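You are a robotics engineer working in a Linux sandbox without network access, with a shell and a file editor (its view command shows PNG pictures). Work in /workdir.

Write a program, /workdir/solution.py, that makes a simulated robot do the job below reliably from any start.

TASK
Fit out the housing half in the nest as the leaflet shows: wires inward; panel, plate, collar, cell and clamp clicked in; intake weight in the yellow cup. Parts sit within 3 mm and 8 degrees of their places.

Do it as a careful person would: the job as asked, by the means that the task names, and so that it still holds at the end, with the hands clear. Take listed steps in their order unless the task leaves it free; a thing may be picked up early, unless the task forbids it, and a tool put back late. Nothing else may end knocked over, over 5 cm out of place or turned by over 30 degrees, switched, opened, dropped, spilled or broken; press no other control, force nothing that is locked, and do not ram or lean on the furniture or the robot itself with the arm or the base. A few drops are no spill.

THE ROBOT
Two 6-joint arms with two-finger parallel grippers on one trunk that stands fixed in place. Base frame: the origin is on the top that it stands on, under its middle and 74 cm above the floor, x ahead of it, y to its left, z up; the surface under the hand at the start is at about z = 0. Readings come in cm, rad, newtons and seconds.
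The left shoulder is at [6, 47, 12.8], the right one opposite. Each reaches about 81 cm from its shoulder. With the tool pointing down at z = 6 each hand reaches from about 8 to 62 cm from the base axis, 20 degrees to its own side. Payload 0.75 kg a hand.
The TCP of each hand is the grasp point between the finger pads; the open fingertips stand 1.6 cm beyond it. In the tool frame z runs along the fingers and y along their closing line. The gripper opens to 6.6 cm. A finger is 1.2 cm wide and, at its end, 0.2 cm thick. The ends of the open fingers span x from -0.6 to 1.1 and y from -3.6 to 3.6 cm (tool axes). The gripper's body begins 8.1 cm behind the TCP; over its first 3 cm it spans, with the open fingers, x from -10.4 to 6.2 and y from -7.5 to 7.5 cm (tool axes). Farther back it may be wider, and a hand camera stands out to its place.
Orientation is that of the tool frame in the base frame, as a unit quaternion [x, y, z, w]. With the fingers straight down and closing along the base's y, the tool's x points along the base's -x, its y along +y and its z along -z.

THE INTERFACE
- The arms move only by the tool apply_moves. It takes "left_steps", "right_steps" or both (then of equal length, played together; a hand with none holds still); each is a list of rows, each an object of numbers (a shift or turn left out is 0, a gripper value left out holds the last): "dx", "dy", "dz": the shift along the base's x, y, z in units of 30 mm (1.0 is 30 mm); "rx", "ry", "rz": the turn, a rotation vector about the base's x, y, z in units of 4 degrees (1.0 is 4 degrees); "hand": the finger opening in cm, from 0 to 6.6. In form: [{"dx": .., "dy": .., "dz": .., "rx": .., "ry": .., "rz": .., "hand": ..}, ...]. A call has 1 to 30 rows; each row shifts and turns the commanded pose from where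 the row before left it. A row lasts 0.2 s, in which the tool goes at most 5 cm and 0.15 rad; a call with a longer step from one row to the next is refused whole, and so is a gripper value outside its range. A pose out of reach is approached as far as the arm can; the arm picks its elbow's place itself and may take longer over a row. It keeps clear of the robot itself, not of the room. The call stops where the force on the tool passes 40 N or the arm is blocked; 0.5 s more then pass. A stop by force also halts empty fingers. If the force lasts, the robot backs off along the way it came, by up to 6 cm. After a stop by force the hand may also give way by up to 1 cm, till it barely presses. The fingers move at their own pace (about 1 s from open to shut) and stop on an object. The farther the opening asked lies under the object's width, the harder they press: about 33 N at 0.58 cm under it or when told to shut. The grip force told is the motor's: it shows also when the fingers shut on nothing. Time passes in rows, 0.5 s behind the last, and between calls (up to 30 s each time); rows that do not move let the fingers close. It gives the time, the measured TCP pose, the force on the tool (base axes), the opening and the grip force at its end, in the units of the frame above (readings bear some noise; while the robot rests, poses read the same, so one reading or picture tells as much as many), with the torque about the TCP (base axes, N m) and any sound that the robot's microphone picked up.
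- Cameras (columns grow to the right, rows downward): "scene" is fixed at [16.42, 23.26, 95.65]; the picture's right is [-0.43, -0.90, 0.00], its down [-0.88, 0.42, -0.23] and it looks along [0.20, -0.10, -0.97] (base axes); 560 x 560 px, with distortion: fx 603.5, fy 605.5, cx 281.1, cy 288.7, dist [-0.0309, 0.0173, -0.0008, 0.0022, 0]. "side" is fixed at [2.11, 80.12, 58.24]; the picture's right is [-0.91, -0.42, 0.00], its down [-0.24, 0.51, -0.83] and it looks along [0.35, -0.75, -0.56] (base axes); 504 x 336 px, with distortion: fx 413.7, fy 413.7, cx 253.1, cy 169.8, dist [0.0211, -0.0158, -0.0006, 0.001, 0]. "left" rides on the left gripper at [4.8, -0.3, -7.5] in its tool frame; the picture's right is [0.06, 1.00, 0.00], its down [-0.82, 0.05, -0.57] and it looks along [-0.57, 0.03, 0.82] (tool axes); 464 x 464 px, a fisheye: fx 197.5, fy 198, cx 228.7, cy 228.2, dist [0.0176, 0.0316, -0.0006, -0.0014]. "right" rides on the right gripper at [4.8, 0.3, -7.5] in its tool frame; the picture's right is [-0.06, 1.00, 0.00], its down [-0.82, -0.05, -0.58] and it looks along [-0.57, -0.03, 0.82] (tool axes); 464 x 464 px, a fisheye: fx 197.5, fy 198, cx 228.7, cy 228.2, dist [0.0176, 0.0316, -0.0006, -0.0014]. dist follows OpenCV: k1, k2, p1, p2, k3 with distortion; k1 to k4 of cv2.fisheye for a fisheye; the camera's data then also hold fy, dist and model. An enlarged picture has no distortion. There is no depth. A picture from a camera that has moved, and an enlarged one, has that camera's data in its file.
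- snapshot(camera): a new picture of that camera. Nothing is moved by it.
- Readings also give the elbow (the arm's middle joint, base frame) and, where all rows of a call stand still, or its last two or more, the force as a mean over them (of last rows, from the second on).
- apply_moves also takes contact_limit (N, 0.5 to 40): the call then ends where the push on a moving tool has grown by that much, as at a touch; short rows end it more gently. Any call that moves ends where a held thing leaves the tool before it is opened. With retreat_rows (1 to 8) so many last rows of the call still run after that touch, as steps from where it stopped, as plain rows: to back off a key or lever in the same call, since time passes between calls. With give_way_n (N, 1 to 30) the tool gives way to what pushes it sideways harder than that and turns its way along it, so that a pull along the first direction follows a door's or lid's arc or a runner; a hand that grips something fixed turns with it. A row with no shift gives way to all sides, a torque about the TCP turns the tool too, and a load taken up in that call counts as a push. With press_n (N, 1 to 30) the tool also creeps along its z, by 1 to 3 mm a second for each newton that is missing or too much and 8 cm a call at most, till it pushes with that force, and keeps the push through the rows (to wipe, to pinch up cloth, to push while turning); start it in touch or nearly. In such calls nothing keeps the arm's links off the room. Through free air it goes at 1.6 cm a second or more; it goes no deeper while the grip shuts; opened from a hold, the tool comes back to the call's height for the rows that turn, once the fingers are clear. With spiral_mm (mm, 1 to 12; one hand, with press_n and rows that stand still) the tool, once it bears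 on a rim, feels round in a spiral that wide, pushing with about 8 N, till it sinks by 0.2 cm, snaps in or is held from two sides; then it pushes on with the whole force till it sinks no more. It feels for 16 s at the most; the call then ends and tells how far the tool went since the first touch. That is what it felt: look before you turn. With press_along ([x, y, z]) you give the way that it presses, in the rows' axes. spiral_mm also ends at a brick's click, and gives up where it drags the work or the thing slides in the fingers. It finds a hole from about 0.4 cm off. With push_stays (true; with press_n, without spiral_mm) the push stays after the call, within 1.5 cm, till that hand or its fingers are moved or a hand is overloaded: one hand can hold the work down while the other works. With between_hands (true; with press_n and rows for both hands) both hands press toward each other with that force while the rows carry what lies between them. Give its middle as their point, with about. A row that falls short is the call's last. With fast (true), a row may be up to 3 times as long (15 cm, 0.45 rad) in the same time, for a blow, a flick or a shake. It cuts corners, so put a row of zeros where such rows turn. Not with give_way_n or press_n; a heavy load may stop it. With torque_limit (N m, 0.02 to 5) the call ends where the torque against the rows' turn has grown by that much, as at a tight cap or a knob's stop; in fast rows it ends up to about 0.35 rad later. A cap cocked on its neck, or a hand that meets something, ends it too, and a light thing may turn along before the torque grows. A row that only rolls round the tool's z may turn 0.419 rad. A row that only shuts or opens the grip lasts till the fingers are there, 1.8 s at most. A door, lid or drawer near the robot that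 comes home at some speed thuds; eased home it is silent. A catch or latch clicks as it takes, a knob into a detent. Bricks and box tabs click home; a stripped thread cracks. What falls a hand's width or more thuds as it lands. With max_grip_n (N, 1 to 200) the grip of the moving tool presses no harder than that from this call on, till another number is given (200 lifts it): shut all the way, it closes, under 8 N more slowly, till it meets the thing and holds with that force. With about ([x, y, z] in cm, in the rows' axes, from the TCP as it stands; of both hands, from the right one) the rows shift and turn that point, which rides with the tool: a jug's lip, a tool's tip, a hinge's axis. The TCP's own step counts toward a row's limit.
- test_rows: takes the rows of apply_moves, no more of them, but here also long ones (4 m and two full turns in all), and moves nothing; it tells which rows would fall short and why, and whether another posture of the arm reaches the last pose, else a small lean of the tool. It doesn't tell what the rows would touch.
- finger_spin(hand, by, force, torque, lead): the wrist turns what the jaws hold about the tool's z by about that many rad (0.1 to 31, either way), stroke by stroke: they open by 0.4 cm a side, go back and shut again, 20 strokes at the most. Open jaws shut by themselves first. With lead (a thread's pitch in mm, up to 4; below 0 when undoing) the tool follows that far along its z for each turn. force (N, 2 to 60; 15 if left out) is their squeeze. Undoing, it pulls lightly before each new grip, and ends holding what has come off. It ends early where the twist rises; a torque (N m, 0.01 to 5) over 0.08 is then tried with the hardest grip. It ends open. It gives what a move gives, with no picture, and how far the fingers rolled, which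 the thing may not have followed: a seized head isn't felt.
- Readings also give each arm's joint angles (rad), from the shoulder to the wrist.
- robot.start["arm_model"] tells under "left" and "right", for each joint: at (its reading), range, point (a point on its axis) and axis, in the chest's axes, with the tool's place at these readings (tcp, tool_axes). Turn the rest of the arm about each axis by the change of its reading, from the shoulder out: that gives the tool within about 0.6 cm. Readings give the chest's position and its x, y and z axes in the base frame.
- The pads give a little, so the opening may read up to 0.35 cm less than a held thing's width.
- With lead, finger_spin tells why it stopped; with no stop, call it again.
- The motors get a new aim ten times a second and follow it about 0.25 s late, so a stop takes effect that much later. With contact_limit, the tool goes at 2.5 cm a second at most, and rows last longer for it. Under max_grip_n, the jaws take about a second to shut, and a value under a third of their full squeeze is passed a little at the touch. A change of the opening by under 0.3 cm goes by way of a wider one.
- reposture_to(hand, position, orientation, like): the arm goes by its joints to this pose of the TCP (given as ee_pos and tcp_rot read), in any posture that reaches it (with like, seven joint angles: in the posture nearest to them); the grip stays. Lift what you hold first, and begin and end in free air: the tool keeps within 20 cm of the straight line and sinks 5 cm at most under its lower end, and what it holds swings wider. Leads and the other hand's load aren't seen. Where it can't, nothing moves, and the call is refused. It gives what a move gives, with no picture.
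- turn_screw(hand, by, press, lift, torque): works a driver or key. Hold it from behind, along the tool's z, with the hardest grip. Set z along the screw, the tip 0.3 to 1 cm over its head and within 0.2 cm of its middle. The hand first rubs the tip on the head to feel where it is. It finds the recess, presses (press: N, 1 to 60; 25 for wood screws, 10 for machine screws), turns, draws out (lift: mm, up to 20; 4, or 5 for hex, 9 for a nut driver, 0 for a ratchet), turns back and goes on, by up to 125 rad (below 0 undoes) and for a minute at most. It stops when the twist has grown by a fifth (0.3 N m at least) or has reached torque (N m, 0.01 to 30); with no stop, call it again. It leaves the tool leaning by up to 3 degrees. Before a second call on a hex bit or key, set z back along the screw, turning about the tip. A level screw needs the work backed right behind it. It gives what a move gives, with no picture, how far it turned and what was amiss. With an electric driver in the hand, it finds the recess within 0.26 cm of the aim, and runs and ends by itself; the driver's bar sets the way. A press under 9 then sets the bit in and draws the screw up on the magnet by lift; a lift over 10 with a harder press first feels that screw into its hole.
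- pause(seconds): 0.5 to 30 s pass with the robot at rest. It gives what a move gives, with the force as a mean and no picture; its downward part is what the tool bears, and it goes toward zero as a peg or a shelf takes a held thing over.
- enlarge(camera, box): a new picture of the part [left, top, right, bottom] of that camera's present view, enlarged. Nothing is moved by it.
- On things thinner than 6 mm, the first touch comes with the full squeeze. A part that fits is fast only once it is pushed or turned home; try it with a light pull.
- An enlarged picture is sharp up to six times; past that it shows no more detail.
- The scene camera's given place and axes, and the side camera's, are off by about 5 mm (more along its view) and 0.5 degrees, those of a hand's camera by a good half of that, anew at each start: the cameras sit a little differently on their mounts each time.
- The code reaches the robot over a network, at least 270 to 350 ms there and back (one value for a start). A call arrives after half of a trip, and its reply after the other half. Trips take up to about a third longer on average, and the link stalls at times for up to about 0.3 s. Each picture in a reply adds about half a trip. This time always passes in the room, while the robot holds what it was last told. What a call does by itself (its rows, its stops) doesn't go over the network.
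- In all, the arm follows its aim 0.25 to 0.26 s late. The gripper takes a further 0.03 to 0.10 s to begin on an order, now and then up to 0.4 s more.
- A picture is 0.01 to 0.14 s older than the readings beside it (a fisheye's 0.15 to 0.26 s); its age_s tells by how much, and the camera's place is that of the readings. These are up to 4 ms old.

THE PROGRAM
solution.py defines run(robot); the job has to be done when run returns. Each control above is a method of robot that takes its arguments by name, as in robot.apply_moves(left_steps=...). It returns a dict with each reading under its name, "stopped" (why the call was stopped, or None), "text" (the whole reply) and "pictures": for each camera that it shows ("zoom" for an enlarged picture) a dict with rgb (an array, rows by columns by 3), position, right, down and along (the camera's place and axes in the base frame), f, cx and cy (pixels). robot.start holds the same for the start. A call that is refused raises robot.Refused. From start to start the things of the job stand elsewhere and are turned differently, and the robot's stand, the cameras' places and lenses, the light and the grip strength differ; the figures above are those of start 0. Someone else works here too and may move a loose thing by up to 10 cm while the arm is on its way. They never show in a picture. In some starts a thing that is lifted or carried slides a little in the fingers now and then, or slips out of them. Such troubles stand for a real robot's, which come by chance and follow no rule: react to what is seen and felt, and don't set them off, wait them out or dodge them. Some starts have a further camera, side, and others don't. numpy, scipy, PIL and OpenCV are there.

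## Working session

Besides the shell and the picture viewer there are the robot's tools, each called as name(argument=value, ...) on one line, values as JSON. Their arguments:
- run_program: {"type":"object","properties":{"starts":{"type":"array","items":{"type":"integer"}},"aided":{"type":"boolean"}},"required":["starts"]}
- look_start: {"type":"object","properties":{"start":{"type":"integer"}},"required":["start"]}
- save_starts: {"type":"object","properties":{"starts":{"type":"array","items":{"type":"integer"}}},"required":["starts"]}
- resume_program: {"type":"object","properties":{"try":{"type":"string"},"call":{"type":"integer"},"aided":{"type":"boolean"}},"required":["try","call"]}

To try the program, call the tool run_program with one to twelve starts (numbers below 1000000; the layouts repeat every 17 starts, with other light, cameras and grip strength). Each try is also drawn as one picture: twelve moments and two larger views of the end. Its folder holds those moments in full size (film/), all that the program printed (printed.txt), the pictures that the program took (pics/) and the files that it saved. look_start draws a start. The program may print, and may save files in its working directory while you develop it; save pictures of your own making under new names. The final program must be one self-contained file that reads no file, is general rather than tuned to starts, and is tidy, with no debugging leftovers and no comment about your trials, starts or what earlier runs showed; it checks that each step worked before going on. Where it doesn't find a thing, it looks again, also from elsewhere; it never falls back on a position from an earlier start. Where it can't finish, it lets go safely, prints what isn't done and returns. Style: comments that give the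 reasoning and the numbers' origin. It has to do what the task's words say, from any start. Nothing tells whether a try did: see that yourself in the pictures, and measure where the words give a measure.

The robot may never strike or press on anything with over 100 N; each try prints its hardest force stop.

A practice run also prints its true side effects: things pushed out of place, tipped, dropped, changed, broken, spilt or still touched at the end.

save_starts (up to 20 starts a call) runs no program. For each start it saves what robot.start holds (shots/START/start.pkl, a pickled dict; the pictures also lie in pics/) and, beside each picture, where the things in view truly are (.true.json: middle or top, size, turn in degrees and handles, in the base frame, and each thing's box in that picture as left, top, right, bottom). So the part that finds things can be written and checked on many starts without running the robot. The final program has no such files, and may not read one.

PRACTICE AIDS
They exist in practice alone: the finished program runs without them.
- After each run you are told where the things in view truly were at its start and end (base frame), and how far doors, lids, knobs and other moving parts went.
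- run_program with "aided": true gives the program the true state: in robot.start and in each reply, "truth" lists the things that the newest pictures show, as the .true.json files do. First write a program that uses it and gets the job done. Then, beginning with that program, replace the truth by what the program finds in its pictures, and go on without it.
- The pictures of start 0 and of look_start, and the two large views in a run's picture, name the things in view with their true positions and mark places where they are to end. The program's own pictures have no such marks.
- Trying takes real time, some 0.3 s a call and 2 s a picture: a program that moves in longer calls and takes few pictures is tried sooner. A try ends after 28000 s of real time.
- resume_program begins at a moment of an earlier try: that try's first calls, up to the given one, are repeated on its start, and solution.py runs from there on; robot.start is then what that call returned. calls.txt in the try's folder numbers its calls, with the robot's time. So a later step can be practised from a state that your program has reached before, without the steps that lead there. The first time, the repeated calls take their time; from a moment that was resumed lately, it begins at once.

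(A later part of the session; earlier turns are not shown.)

```bash
cd /workdir && cat src/g_job.py
```

```text
# ---------------------------------------------------------------- the job
# The table beside the board, where the housing came from, is free for standing the clamp up.
SPARE = shift(-7, 21, TABLE)


class Job(Hands):
    """The leaflet's steps. Each can be taken up again from whatever state a mishap has left."""

    def __init__(self, robot):
        super().__init__(robot)
        self.undone = list(ORDER)
        self.again = 0  # how often the present step has gone wrong

    def begin(self):
        """Find the nest, and let each hand learn its camera's place and its own error over the bare board."""
        self.park(self.right)
        self.park(self.left)
        self.find_nest()
        self.find('housing')
        for arm, y in ((self.right, -7), (self.left, -3)):
            arm.move(hand(-9, 2 * y + 15 * (arm is self.left), 20), hand(-9, y, 6.5), speed=15, wobble=1.3)
            self.calibrate(arm)
            self.look(arm)
            if arm is self.right:
                self.park(arm)
        self.withdraw(self.left)

    def homes(self, name):
        """Where a part can be put to be taken afresh, each with a cost."""
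        if name == 'clamp':
            # It is stood up a quarter turn at a time. On its side, its back is to face away from the nest.
            feet, _, side, back = CLAMP_RESTS
            return [(cost, SPARE @ turn('z', yaw) @ way @ turn('z', end))
                    for cost, way in ((0, feet), (8, side), (16, back)) for yaw in (-40, 0, 40) for end in (0, 180)]
        if name == 'pump':
            return [(abs(roll) / 5, CRADLES[name] @ turn('y', roll)) for roll in (0, -30, 30, -60, 60)]
        if name in OVALS:
            # Once the panel is fitted, its cradle serves the plate too. Where the hand has no room to slant, an oval is
            # first laid on the table beside the tray, which is just within its wires' reach.
            cradles = [(0, CRADLES[name])] + [(1, CRADLES['panel'])] * ('panel' in self.inside)
            return cradles + [(8, shift(7.5, 14.4, TABLE + .35) @ turn('x', tilt)) for tilt in (90, -90)] + self.flat_spots(name)
        return [(0, CRADLES[name])]

    def flat_spots(self, name):
        """The three nearest places where an oval can lie flat with room for a finger at each end."""
        pose, heights, found = self.poses[name], self.relief(name), []
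        flat = levelled(pose, 0) @ turn('x', 90 * np.sign(pose[2, 1]))
        for move in sorted(lattice([3, 3, 0, 0, 0, 0], [.6] * 6), key=np.linalg.norm)[9:]:
            under = heights_over(heights, corners_of(name, twist(move) @ flat))
            spot = shift(*move[:2], .07 - under.min()) @ flat
            # Nothing stands higher under it than what bears most of it.
            if np.quantile(under, .35) < under.min() + .1 and room(heights, hand(*spot[:3, 3], heading(spot) + 90), OPEN + .6) > .2:
                found.append((12 + np.linalg.norm(move), spot))
        return found[:3]

    def handy(self, name):
        """Whether a part lies so that it can be taken with its usual hold."""
        pose, hold = self.poses[name], USUAL[name]
        arm, tool = self.right if name == 'collar' else self.left, pose @ hold.grip
        if name in ('pump', 'collar'):
            # Both hands have to fit, and the tube must not be strained.
            cm, degrees = apart(pose, CRADLES[name])
            return degrees < 5 and cm < .5 or degrees < 16 and cm < 1.5 and arm.reaches(raised(tool, 2.2))
        return (pose[2, 2] > np.cos(np.radians(25)) and room(self.relief(name), tool, hold.width + 1.4) > .05
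                and arm.reaches(tool) and arm.reaches(shift(z=4.5) @ tool) and (name != 'clamp' or arm.clears(tool, 8)))

    def present(self, name):
        """Find a part if it is not known, and put it back the right way up if it lies awkwardly."""
        for _ in range(4):
            if name not in self.poses:
                self.find(name)
            pose = self.poses[name]
            if name in ('cell', 'collar'):
                # Round, so any side may count as the top.
                self.poses[name] = pose @ turn('x', -np.degrees(np.arctan2(pose[2, 1], pose[2, 2])))
            if name == 'clamp' and abs(heading(pose)) > 90:
                # Alike from both ends, so the nearer way round will do.
                self.poses[name] = pose @ turn('z', 180)
            if self.handy(name):
                return
            self.shift_part(name, self.homes(name))
        raise Trouble(f'the {name} will not lie so that it can be taken')

    def fetch(self, arm, name, *heights):
        if arm.held != name:
            self.present(name)
            if self.again and not any(other.held for other in self.arms):
                # A mishap, or putting it right, may have pulled at the housing by the wires.
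                self.seat_housing()
            for other in self.arms:
                if other is not arm and not other.held:
                    self.park(other)
            self.pick(arm, name, USUAL[name], *heights)

    def click(self, arm):
        """A part snaps in under some 5 N; the second push is for one that rubs."""
        name = arm.held
        for newtons in (9, 14):
            if not arm.snapped:
                arm.press(self.over(arm, 0), newtons)
        if not arm.snapped:
            raise Trouble(f'the {name} did not click in')
        self.let_go(arm)
        if not arm.snapped:
            self.poses[name] = self.last[name]
            raise Trouble(f'the {name} has sprung out again')
        self.inside.add(name)

    def housing_sits(self, pose):
        """Barrel and handle are within 2.5 mm of their places, and no corner rides on a stop."""
        points = np.array([(0, 0, 0), (-6, 0, 0), (0, -10, 0), (0, 10, 0), (-13, 8, 0)])
        off = put(pose, points) - points
        return np.linalg.norm(off[:2, :2], axis=1).max() < .25 and off[:, 2].max() < .35

    def check_housing(self):
        """A look from the left hand, which leaves the housing's height open."""
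        arm = self.left
        if distance(arm.pose, shift(-3)) > 16:
            arm.move(hand(-5, 3, 7, -40), speed=12)
        self.level.discard('housing')
        self.see(arm, 'housing')
        if self.housing_sits(self.poses['housing']):
            self.expect('housing', levelled(self.poses['housing'], 0))
        return 'housing' in self.level

    def seat_housing(self):
        """A push can drive the light housing up the stops' chamfers, so this is done again after each part."""
        arm = self.left
        if not arm.held:
            if 'housing' not in self.poses:
                self.find('housing')
            near = distance(self.poses['housing'], PLACES['housing']) < 1.5
            if near and self.check_housing():
                return
            self.pick(arm, 'housing', USUAL['housing'], (4, 2.5) if near else (8, 2.5), 2.5)
        cm, degrees = apart(arm.pose @ arm.in_hand, PLACES['housing'])
        if cm < 1 and degrees < 4:
            self.carry([arm], .6, [.6], [.4])
            self.bring([arm], (.3,))
        else:
            self.carry([arm], 4.5, [4.5], [3])
            self.bring([arm], (2.2, 1.5), .15)
        arm.move(self.over(arm, 0), speed=3, wobble=1)
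        self.let_go(arm, 2)
        self.poses['housing'] = self.last['housing']
        if not self.check_housing():
            raise Trouble('the housing does not sit in the nest')

    def seat(self, name, clear, way, heights, *looks):
        arm = self.left
        if name not in self.inside:
            self.fetch(arm, name, *looks)
            self.carry([arm], clear, *way)
            if name in OVALS:
                # The way ends outside the housing, over the brown board, where a slide in the fingers shows.
                self.see(arm, name)
                way = [way[-1][:1], [2]]
                if self.again:
                    # Wires that have got across the slot are drawn back inward.
                    way[:1] = [7, 0, 4 * OVALS[name]], [3.5, 0, 3 * OVALS[name]]
                arm.move(*(self.over(arm, *point) for point in way), speed=6, wobble=1.3)
            self.bring([arm], heights)
            self.click(arm)

    def seat_cell(self):
        self.seat('cell', 4, ([4], [2.5]), (1.6, .8))

    def seat_collar(self):
        """A short tube ties the collar to the pump, so a hand takes each and they travel together."""
        left, right = self.arms
        if 'collar' not in self.inside:
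            if not (left.held and right.held):
                self.put_back()
                self.present('pump')
                self.last['collar'] = self.poses['pump'] @ inv(CRADLES['pump']) @ CRADLES['collar']
                self.present('collar')
                self.fetch(left, 'pump')
                right.move(shift(0, -14, 11) @ CRADLES['collar'] @ USUAL['collar'].grip, speed=15)
                self.pick(right, 'collar', USUAL['collar'])
            self.forget('weight')
            self.carry(self.arms, 5, [5], [2.8])
            self.bring(self.arms, (1.8, .9))
            self.click(right)
        if right.pose[1, 3] > -20:
            right.move(shift(0, -10, 8) @ right.pose)
        self.park(right)

    def lies(self, pose, name, cm):
        return (np.array(apart(pose, self.place(name))) < [cm, 6]).all()

    def lay(self, name, cm, gap):
        """A part that does not click is looked at, and lifted into its place again till it lies this near to it."""
        arm = self.left
        for _ in range(4):
            if name not in self.poses or self.look(arm, name)[name] < SEEN:
                self.forget(name)
                self.find(name)
            pose = self.poses[name]
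            if name == 'weight':
                # Round, so any side may count as the top. On the board it lies as high as in the cup.
                self.poses[name] = pose @ turn('y', np.degrees(np.arctan2(pose[2, 0], pose[2, 2])))
                if pose[2, 3] < PLACES[name][2, 3] + .35:
                    self.expect(name, levelled(self.poses[name], PLACES[name][2, 3]))
            if self.lies(self.poses[name], name, cm):
                return self.park(self.right)
            arm = self.shift_part(name, [(0, self.place(name))], gap)
            self.expect(name, self.place(name))
        raise Trouble(f'the {name} does not lie in its place')

    def seat_pump(self):
        """The fingers don't fit into the pump's box, so it is let go 6 mm over its bed."""
        arm = self.left
        if 'pump' not in self.inside:
            if arm.held:
                self.bring([arm], (.6,))
                self.let_go(arm)
                self.expect('pump', self.place('pump'))
            self.lay('pump', .28, .6)
            self.forget('pump')
            self.inside.add('pump')

    def seat_clamp(self):
        self.seat('clamp', 6, ([6], [3.2]), (2.2, 1), (6, 2.5))

    def seat_weight(self):
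        """Its tube is so bent that the weight has come down in the cup along with the collar, as a rule."""
        arm = self.left
        self.expect('weight', PLACES['weight'])
        arm.move(shift(z=2) @ arm.pose, shift(z=4) @ PLACES['weight'] @ USUAL['weight'].grip, wobble=1.3, gap=4)
        self.lay('weight', .22, .1)

    def seat_panel(self):
        """The lamp's wires lie behind the pump's cradle and would catch on its horns. The panel rises as the cell's
        wires slacken, and goes 2.5 cm too far, so that they are drawn over the horns and come down by the housing."""
        self.seat('panel', 3.2, ([7, 7], [9, 2], [7, -2.5, 2], [3, -2.5, 2]), (1, .5))

    def seat_plate(self):
        self.seat('plate', 3.5, ([3.5, 0, -2.3],), (1, .5))

    def put_back(self):
        """Return what is held to where it can be taken afresh. The light collar cannot drag the pump far."""
        arms = [arm for arm in self.arms if arm.held]
        names = [arm.held for arm in arms]
        if names == ['collar'] and arms[0].goal is None and distance(arms[0].pose, CRADLES['collar']) > 3.5:
            self.lower(arms[0])
        elif arms:
            usual = dict(CRADLES, clamp=SPARE @ CLAMP_RESTS[0])
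            self.set_down({arm: usual[arm.held] if arm.goal is None else arm.goal for arm in arms})
        for name in names + ['collar'] * ('pump' in names):
            self.forget(name)

    def recover(self):
        """After a mishap, see what is still in the fingers. One that has failed three times is put back, for a new hold."""
        for arm in self.arms:
            if arm.held:
                arm.fingers(0)
                if not arm.grips():
                    # What has fallen may have dragged its partner along.
                    if arm.held in ('pump', 'collar'):
                        self.forget('pump')
                        self.forget('collar')
                    self.let_go(arm)
            elif arm.pose[2, 3] < 4:
                self.withdraw(arm)
        stays = self.left.held == 'housing' or self.left.held == 'pump' and 'collar' in self.inside
        if self.again % 3 == 0 and not stays or any(arm.held and arm.goal is not None for arm in self.arms):
            self.put_back()
        if not self.right.held:
            self.park(self.right)

    def inspect(self):
        """What is not in its place, as the scene camera shows it, is marked to be done anew."""
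        seen = self.survey()
        # The pump has play in its box, and the clamp could not have clicked in over it anywhere else.
        wrong = {name for name in ORDER if name != 'pump' and seen[name][1] < SEEN}
        self.poses['housing'] = seen['housing'][0]
        if not self.housing_sits(self.poses['housing']):
            wrong.add('housing')
        if not self.lies(seen['weight'][0], 'weight', .27):
            wrong.add('weight')
        for name in wrong & self.inside:
            self.inside.remove(name)
            self.last[name] = self.place(name)
        self.undone = [name for name in ORDER if name in wrong]

    def finish(self):
        """Leave nothing in the fingers, and the hands clear."""
        for arm in self.arms[::-1]:
            if arm.held:
                self.lower(arm)
        for arm in self.arms[::-1]:
            self.park(arm)


ORDER = 'housing', 'cell', 'collar', 'pump', 'clamp', 'weight', 'panel', 'plate'
STEPS = dict(housing=[Job.seat_housing], cell=[Job.seat_cell, Job.seat_housing], collar=[Job.seat_collar],
             pump=[Job.seat_pump, Job.seat_housing], clamp=[Job.seat_clamp, Job.seat_housing], weight=[Job.seat_weight],
             panel=[Job.seat_panel], plate=[Job.seat_plate])
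ATTEMPTS = 9


def attempt(job, step):
    for job.again in range(ATTEMPTS):
        try:
            if job.again:
                job.recover()
            step(job)
            return True
        except (Trouble, job.robot.Refused) as trouble:
            print(step.__name__, trouble)
    return False


def work(job):
    """Whether the job got done and passed its inspection."""
    if attempt(job, Job.begin):
        for _ in range(3):
            while job.undone:
                if not all(attempt(job, step) for step in STEPS[job.undone[0]]):
                    return False
                job.undone.pop(0)
            if not attempt(job, Job.inspect):
                return False
            if not job.undone:
                return True
    return False


def run(robot):
    job = Job(robot)
    done = work(job)
    attempt(job, Job.finish)
    print('Done.' if done else 'Not done: ' + ', '.join(job.undone or ['the last inspection']))
```

```bash
cd /workdir && cat src/e_look.py
```

```text
# ---------------------------------------------------------------- looking
BENCH = (-30, 25, -35, 50)  # the part of the table, round the nest, that is searched for loose things
SEEN = .45  # a thing that is there shows 0.6 of its edges or more; chance lines up 0.4 at the most
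# Beside its own shoulder each hand is out of the scene camera's way (base frame).
PARKS = dict(left=hand(16, 64, 28, yaw=-40), right=hand(22, -32, 28))


def levelled(pose, height):
    return shift(*pose[:2, 3], height) @ turn('z', heading(pose))


def distance(a, b):
    """Between two poses, as seen from above."""
    return np.linalg.norm((a - b)[:2, 3])


def right_way_up(views, name, pose):
    """An oval's outline is alike from both faces. The wired one bears a green or a yellow circuit board, which
    colours a third of its middle, while the other is black and white."""
    vote = 0
    for view in views:
        facing = unit(put(inv(pose), view.pose[:3, 3]))[1]
        face = np.array([oval(.2 * np.sign(facing), 1.8 * size, 1.1 * size) for size in np.linspace(.2, 1, 9)])
        rgb = sample(np.float32(view.rgb), view.project(put(pose, face)))
        coloured = np.mean(np.ptp(rgb, axis=2) > .18 * rgb.max(2) + 3)
        vote += (abs(facing) > .5) * facing * OVALS[name] * np.clip(coloured - .15, -.15, .15)
    return pose @ turn('x', 180) if vote < 0 else pose


def rolled(view, pose):
    """The pump's pose, turned about its axis to where a close view shows its intake. That is good to some 4 degrees,
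    so a turn counts only where it lines up clearly more edges. The outlet's tube can pass for half of them."""
    rolls = np.arange(-90, 91, 3)
    found = [evidence(view, dict(intake=pose @ turn('y', roll)), pose, np.zeros((1, 6)), .05) for roll in rolls]
    scores = gaussian_filter1d([score[0] / STEP / max(count, 5) for score, count in found], 1.5)
    return pose @ turn('y', rolls[scores.argmax()]) if scores.max() > max(.56, scores[len(rolls) // 2] + .15) else pose


class Bench:
    """What is known of the things, and the ways to find out more."""

    def __init__(self, robot):
        self.robot = robot
        self.left, self.right = self.arms = Arm(robot, 'left'), Arm(robot, 'right')
        self.poses = {}      # where each resting thing was last seen
        self.level = set()   # those of them whose height and tilt are given by what they lie on
        self.inside = set()  # the parts that are seated in the housing
        self.last = {}       # where things were before they went out of sight

    def expect(self, name, pose):
        self.poses[name] = pose
        self.level.add(name)

    def forget(self, name):
        self.level.discard(name)
        if name in self.poses:
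            self.last[name] = self.poses.pop(name)

    def resting(self):
        """The poses of all that rests, with the parts that are seated in the housing."""
        inside = self.inside if 'housing' in self.poses else ()
        return {**self.poses, **{name: self.poses['housing'] @ PLACES[name] for name in inside}}

    def park(self, arm):
        if apart(arm.read, PARKS[arm.side])[0] > 5:
            if arm.pose[2, 3] < 9:
                # Back along the fingers first, away from the work, as far as the arm reaches.
                with suppress(OutOfReach):
                    arm.move(shift(z=max(5 - arm.pose[2, 3], 0)) @ arm.pose @ shift(z=-4), speed=6)
            try:
                arm.move(arm.base @ PARKS[arm.side], speed=15)
            except OutOfReach:
                # The other arm is in the way, so go straight away from it first.
                arm.move(shift(y=10 if arm is self.left else -10) @ arm.pose, arm.base @ PARKS[arm.side])

    def scene(self, point=None, radius=0):
        """The scene camera's view; with a point, the part round it, enlarged."""
        if point is None:
            self.wide = view = take(self.robot, 'scene')
        else:
            view = take(self.robot, 'scene', box_round(self.wide, point, radius))
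        view.pose = self.scene_pose
        return view

    def find_nest(self):
        view = take(self.robot, 'scene')
        spot = spots(view, *SHAPES['nest'], 1, (5, 60, -45, 60), .5, range(0, 180, 5), 1)[0] @ shift(z=-BOARD)
        ways = spot, spot @ shift(*2 * np.mean(BOARD_RIM, 0)) @ turn('z', 180)
        seen, share = fit_best([view], 'nest', ways, spread_of([1, 1, .7], [.5, .5, 3]), (1.2, .6, .3, .2))
        if share < .6:
            raise Trouble('the nest is not in sight')
        # What tilts the nest or lifts it off the table is the camera's own error.
        self.scene_pose = inv(seen) @ view.told
        ray = unit(seen[:3, 3] - view.told[:3, 3])
        place = seen[:3, 3] + ray * (-TABLE - seen[2, 3]) / ray[2]
        self.left.base = self.right.base = inv(shift(*place) @ turn('z', heading(seen)))
        for name, pose in dict(CRADLES, nest=np.eye(4)).items():
            self.expect(name, pose)

    def find(self, name):
        """A clear sight ends the search; else the best of the fair ones will do."""
        for arm in self.arms:
            self.park(arm)
        wide = self.scene()
        if name == 'housing':
            return self.find_housing(wide)
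        best = .55
        for pose, share, level in chain(self.clamps_on_table(wide) if name == 'clamp' else (), self.fallen(name)):
            if share > best:
                best, self.poses[name] = share, pose
                self.level = self.level | {name} if level else self.level - {name}
            if best > (.6 if level else .7):
                return
        if name not in self.poses:
            raise Trouble(f'the {name} is not in sight')

    def find_housing(self, view):
        """It lies on the table, 1 cm lower than in the nest. After a fall it may be tipped by the board or a stop
        under it, and that takes slanting views to measure."""
        guesses = [spot @ shift(z=.5) for spot in spots(view, *SHAPES['housing'], -1.5, BENCH, .4, range(0, 360, 5), 2)]
        pose, share = fit_best([view], 'housing', guesses, spread_of([1, 1, .4], [2, 2, 3]), (.6, .3, .2))
        if share < SEEN or 'housing' in self.last:
            middle = shift(-4, 1.5)
            spot = levelled(pose @ middle if share > SEEN else guesses[0] @ middle, 0)
            views = self.views_of(spot[:3, 3], 13)
            pose, share = self.pose_in(views, 'housing', [spot @ way @ inv(middle) for way in ATTITUDES['housing']])
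        if share < SEEN:
            raise Trouble('the housing is not in sight')
        self.poses['housing'] = pose

    def clamps_on_table(self, wide):
        """Poses of the clamp on the table, each with its share. Black on dark green is faint from afar,
        so the likeliest spots are each enlarged."""
        def on_table(pose):
            return heights_over(heights, put(levelled(pose, TABLE), box(-1, 1, -1, 1, 0, 0))).min() > -.1

        ways = [turn('z', yaw) @ way for way in CLAMP_RESTS for yaw in range(-90, 90, 10)]
        heights = relief(self.resting())
        likeliest = list(filter(on_table, spots(wide, *SHAPES['clamp'], TABLE + 2, BENCH, .2, range(-90, 90, 10), 24)))
        for spot in [self.last[name] for name in self.last if name == 'clamp'] + likeliest[:8]:
            spot = shift(*spot[:2, 3], TABLE)
            view = self.scene(spot[:3, 3] + UP, 7)
            guesses = hunt([view], 'clamp', [spot @ way for way in ways], lattice([4, 4, 0, 0, 0, 0], [.15] * 6), .15)
            # The shifts were across the line of sight; slide each guess along that line, back onto the table.
            sight = view.pose[:3, 3] - spot[:3, 3]
            guesses = [shift(*sight * (TABLE - corners_of('clamp', guess)[:, 2].min()) / sight[2]) @ guess for guess in guesses[:6]]
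            pose, share = fit_best([view], 'clamp', guesses, spread_of([.2, .2, .03], [.3, .3, 6]), (.25, .15, .1))
            if on_table(pose) and share > SEEN:
                yield (pose, share, True) if pose[2, 2] > .9 and 'clamp' not in self.last else self.clamp_at_rest(pose)

    def clamp_at_rest(self, pose):
        """From above, the clamp looks much the same on its feet and on its back; slanting views tell. This far from
        the nest the hand knows its place less well, so each view is fitted alone."""
        views, shifts = self.views_of(pose[:3, 3]), lattice([1.5, 1.5, 0, 0, 0, 0], [.15] * 6)
        for arm in self.arms:
            self.park(arm)
        ways = [levelled(pose, TABLE) @ way for way in CLAMP_RESTS]
        fits = [[fit_best([view], 'clamp', hunt([view], 'clamp', [way], shifts, .15), spread_of(.3, 3), (.25, .15, .1))
                 for view in views] for way in ways]
        shares = [np.mean([share for _, share in found]) for found in fits]
        best = np.argmax(shares)
        return levelled(fits[best][0][0], TABLE) @ CLAMP_RESTS[best], shares[best], True

    def fallen(self, name):
        """Poses of a part that has fallen, each with its share. It lies within some 8 cm of where it was, at any height
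        and tilt. The scene camera shows roughly where; with two slanting views from the hand, the whole pose shows."""
        if name not in self.last:
            return
        spot, heights = levelled(self.last[name], -1), relief(self.resting())
        others = {other: pose for other, pose in self.resting().items() if other not in ('nest', 'housing')}
        above = self.scene(spot[:3, 3], 11.5)
        above.hiders = [(MODELS[other], pose) for other, pose in others.items()]
        likely = hunt([above], name, [spot @ way for way in ATTITUDES[name][::2]], lattice([8, 8, 0, 0, 0, 0], [.25] * 6), .25)
        taken = list(others.values())
        for _ in range(3):
            # The leaflet, past the tray's far edge, is full of pictures of the parts.
            likely = [pose for pose in likely if pose[0, 3] < 18 and all(distance(pose, other) > 1.2 for other in taken)]
            if not likely:
                return
            taken.append(likely[0])
            middle = likely[0][:3, 3]
            views = self.views_of(middle)
            pose, share = self.pose_in(views, name, [shift(*middle - spot[:3, 3]) @ spot @ way for way in ATTITUDES[name]])
            # The housing's white edges can pass for a part that is sunk in it.
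            if np.mean(heights_over(heights, corners_of(name, pose)) < -.5) < .2:
                yield right_way_up(views, name, pose) if name in OVALS else pose, share, False

    def views_of(self, point, radius=5.5):
        """Enlarged views of what is so near a point: from above, and from two sides that a hand has room for."""
        for arm in self.arms:
            self.park(arm)
        views, heights = [self.scene(point, radius)], relief(self.resting())
        # So far up and back, the fingers are out of the way and the camera looks down at about 45 degrees.
        stands = [hand(*point[:2], 2 + .55 * radius, yaw, lean) @ shift(x=1.5 + .45 * radius)
                  for lean in (-8, 10, 30) for yaw in (-90, 0, -160, 60, -45)]
        for arm in self.arms:
            for stand in stands:
                if len(views) < 3 and arm.reaches(stand) and room(heights, stand, OPEN) > 1 and arm.clears(stand):
                    with suppress(OutOfReach):
                        arm.move(stand, gap=OPEN, speed=12)
                        self.look(arm)
                        views.append(arm.picture(box_round(self.near, point, radius)))
            if len(views) > 1:
                break
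        return views

    def pose_in(self, views, name, guesses):
        guesses = hunt(views, name, guesses, lattice([.8, .8, 2.1, 0, 0, 0], [.2, .2, .3, 1, 1, 1]), .2)
        for view in views:
            view.hiders = view.hiders + [(MODELS[other], pose) for other, pose in self.resting().items()]
        return fit_best(views, name, guesses[:10], spread_of(.3, 8), (.4, .25, .15, .1))

    def look(self, arm, focus=None, trusting=False):
        """Take pictures from the hand, and learn from them where the hand and the housing are. The thing in
        `focus` is enlarged and measured too. Returns the share of each thing's edges that agree."""
        doubt, self.near = arm.doubt.copy(), arm.picture()
        shares = self.locate(arm, [self.near], 'housing' if arm.held == 'housing' else None)
        if focus and focus != 'housing':
            pose = arm.pose @ arm.in_hand if focus == arm.held else self.poses[focus]
            close = arm.picture(box_round(self.near, pose[:3, 3], 4))
            arm.doubt = doubt
            shares = self.locate(arm, [self.near, close], focus, trusting)
            if focus == 'pump' != arm.held:
                self.poses[focus] = rolled(close, self.poses[focus])
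        return shares

    def see(self, arm, name, trusting=False):
        """Measure a thing. When `trusting`, a held thing is taken to sit in the fingers as it did."""
        if self.look(arm, name, trusting)[name] < SEEN and not trusting:
            self.forget(name)
            raise Trouble(f'the {name} is not where it should be')

    def freedom(self, arm, name, pose, trusting):
        """How a thing may have moved since it was last seen, and the moves to try if it has gone farther."""
        if name == arm.held:
            # Between flat pads a thing can only slide along them and turn about their closing line.
            # Such a turn does not show where that line is the axis of the round cell or collar.
            tilt = 0 if name in ('cell', 'collar') and abs(arm.gripped[1, 0]) > .9 else 3 if name == 'housing' else 1
            spread = spread_of([.15, .04, .08], [1, tilt + .01, 1.5]) * (.05 if trusting else 4 if name == 'housing' else 1)
            return Freedom([name], arm.pose @ TIP, spread), lattice([.9, 0, .9, 0, .42 * bool(tilt), 0], [.15, 1, .3, 1, .07, 1])
        # The housing is light and has play in the nest, so it may always have slid a little.
        cm, degrees, names = (.15, 1, [name, *self.inside]) if name == 'housing' else (.25, 4, [name])
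        tipped = spread_of(.3, 2) if name == 'housing' else spread_of(.15, 3)
        spread = spread_of([cm, cm, .03], [.3, .3, degrees]) if name in self.level else tipped
        farther = lattice([1.5, 1.5, 0, 0, 0, .07 * degrees], [.15, .15, 1, 1, 1, .018 * degrees])
        return Freedom(names, shift(*pose[:3, 3]), spread), farther

    def locate(self, arm, views, focus, trusting=False):
        tool, resting = arm.pose, self.resting()
        carried = {other.held: other.pose @ other.gripped for other in self.arms if other.held}
        poses = {**resting, **{name: pose for name, pose in carried.items() if name == focus}}
        hiders = self.left.hiders() + self.right.hiders() + [(MODELS[name], carried[name]) for name in set(carried) - {focus}]
        for view in views:
            view.pose, view.hiders = tool @ arm.mount, hiders
        loose = {name: self.freedom(arm, name, poses[name], trusting) for name in ('housing', focus) if name in poses}
        effect = arm.effect(arm.angles)
        prior = effect @ arm.doubt @ effect.T
        # An error of the hand shows as a move of all that rests, the other way.
        pivot = frame(arm.base[:3, :3], tool[:3, 3])
        freedoms = [freedom for freedom, _ in loose.values()] + [Freedom(list(resting), pivot, prior)]
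        moves = np.zeros((len(freedoms), 6))
        if len(views) > 1:
            match = fit(views, poses, freedoms, (.4, .25, .12, .07))
        else:
            # Any such error looks much like a turn of the camera, so only turns are tried: by all edges,
            # then by each thing's alone, in case another has moved.
            span, eye = np.clip(3 * np.sqrt(np.trace(prior[3:, 3:]) / 3) + .02, .05, .16), views[0].pose
            turns = lattice([0, 0, 0, span, span, .6 * span], [1, 1, 1, .016, .016, .03])
            matches = []
            for guides in (resting, *({name: pose} for name, pose in self.poses.items())):
                moves[-1] = untwist(inv(pivot) @ eye @ twist(search(views[0], guides, eye, turns, .35)) @ inv(eye) @ pivot)
                matches.append(fit(views, poses, freedoms, (.7, .45, .3, .15, .1), moves))
                if matches[-1].shares['nest'] > .65:
                    break
            match = max(matches, key=lambda match: match.counts.total())
        for index, (name, (freedom, farther)) in enumerate(loose.items()):
            if match.shares[name] < .6 and name == (focus or 'housing') and not trusting:
                moved = match.poses[name] @ inv(poses[name]) @ freedom.pivot
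                far = search(views[-1], {name: match.poses[name]}, moved, farther, .2)
                moves = match.moves.copy()
                moves[index] = untwist(twist(moves[index]) @ twist(far))
                wider = [*freedoms[:index], freedom._replace(spread=freedom.spread + np.diag(moves[index] ** 2)), *freedoms[index + 1:]]
                match = max(match, fit(views, poses, wider, (.3, .2, .12, .07), moves), key=lambda match: match.counts.total())
        back = inv(match.poses['nest'])
        arm.learn(back @ tool, match.spreads[-1])
        for name in loose:
            if match.shares[name] < SEEN and not trusting and name == focus:
                continue
            if name == arm.held:
                arm.in_hand = inv(tool) @ match.poses[name]
                # Small differences are the fit's own errors, and must not add up from look to look.
                if name == 'housing' or (np.array(apart(arm.in_hand, arm.gripped)) > [.3, 5]).any():
                    arm.gripped = arm.in_hand
            else:
                step = step_between(self.poses[name], back @ match.poses[name])
                self.poses[name] = stepped(self.poses[name], step * [1, 1, 0, 0, 0, 1] if name in self.level else step)
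        for view in views:
            view.pose = arm.pose @ arm.mount
        return match.shares

    def survey(self):
        """Measure all that rests once more, with the scene camera. Returns each thing's pose and share."""
        for arm in self.arms:
            self.park(arm)
        views = [self.scene(np.array([x, y, 0]), 8.5) for x, y in ((-2, -9), (0, 5), (-9, 5))]
        poses = self.resting()
        # From straight above, heights do not show. What has clicked in can only move with the housing.
        freedoms = [Freedom(names, shift(*poses[names[0]][:3, 3]), spread_of([.15, .15, .01], [.1, .1, 2]))
                    for names in (['housing', *self.inside], ['weight'])]
        match = fit(views, poses, freedoms + [Freedom(list(poses), np.eye(4), spread_of([.05, .05, .01], .05))], (.4, .3, .2, .12, .08))
        return {name: (inv(match.poses['nest']) @ match.poses[name], match.shares[name]) for name in poses}

    def calibrate(self, arm):
        """The camera sits some 3 mm off its told place. The grey fingers over the brown board show by how much."""
        for gap in (OPEN, 4.5, 3):
            arm.fingers(gap)
            view = arm.picture()
            view.pose = arm.mount
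            view = arm.picture(box_round(view, TIP[:3, 3], 4.8))
            view.pose, view.hiders = arm.mount, []
            fingers = finger_poses(np.eye(4), arm.gap)
            start = search(view, fingers, arm.mount, lattice([.8, .8, 1.2, 0, 0, 0], [.1, .1, .3, 1, 1, 1]), .12)
            match = fit([view], fingers, [Freedom(fingers, arm.mount, spread_of(.5, .05))], (.25, .12, .06, .04), [start])
            if min(match.shares.values()) > .6:
                arm.mount = arm.mount @ inv(twist(match.moves[0]))
                return
        raise Trouble('the fingers are not in sight')
```

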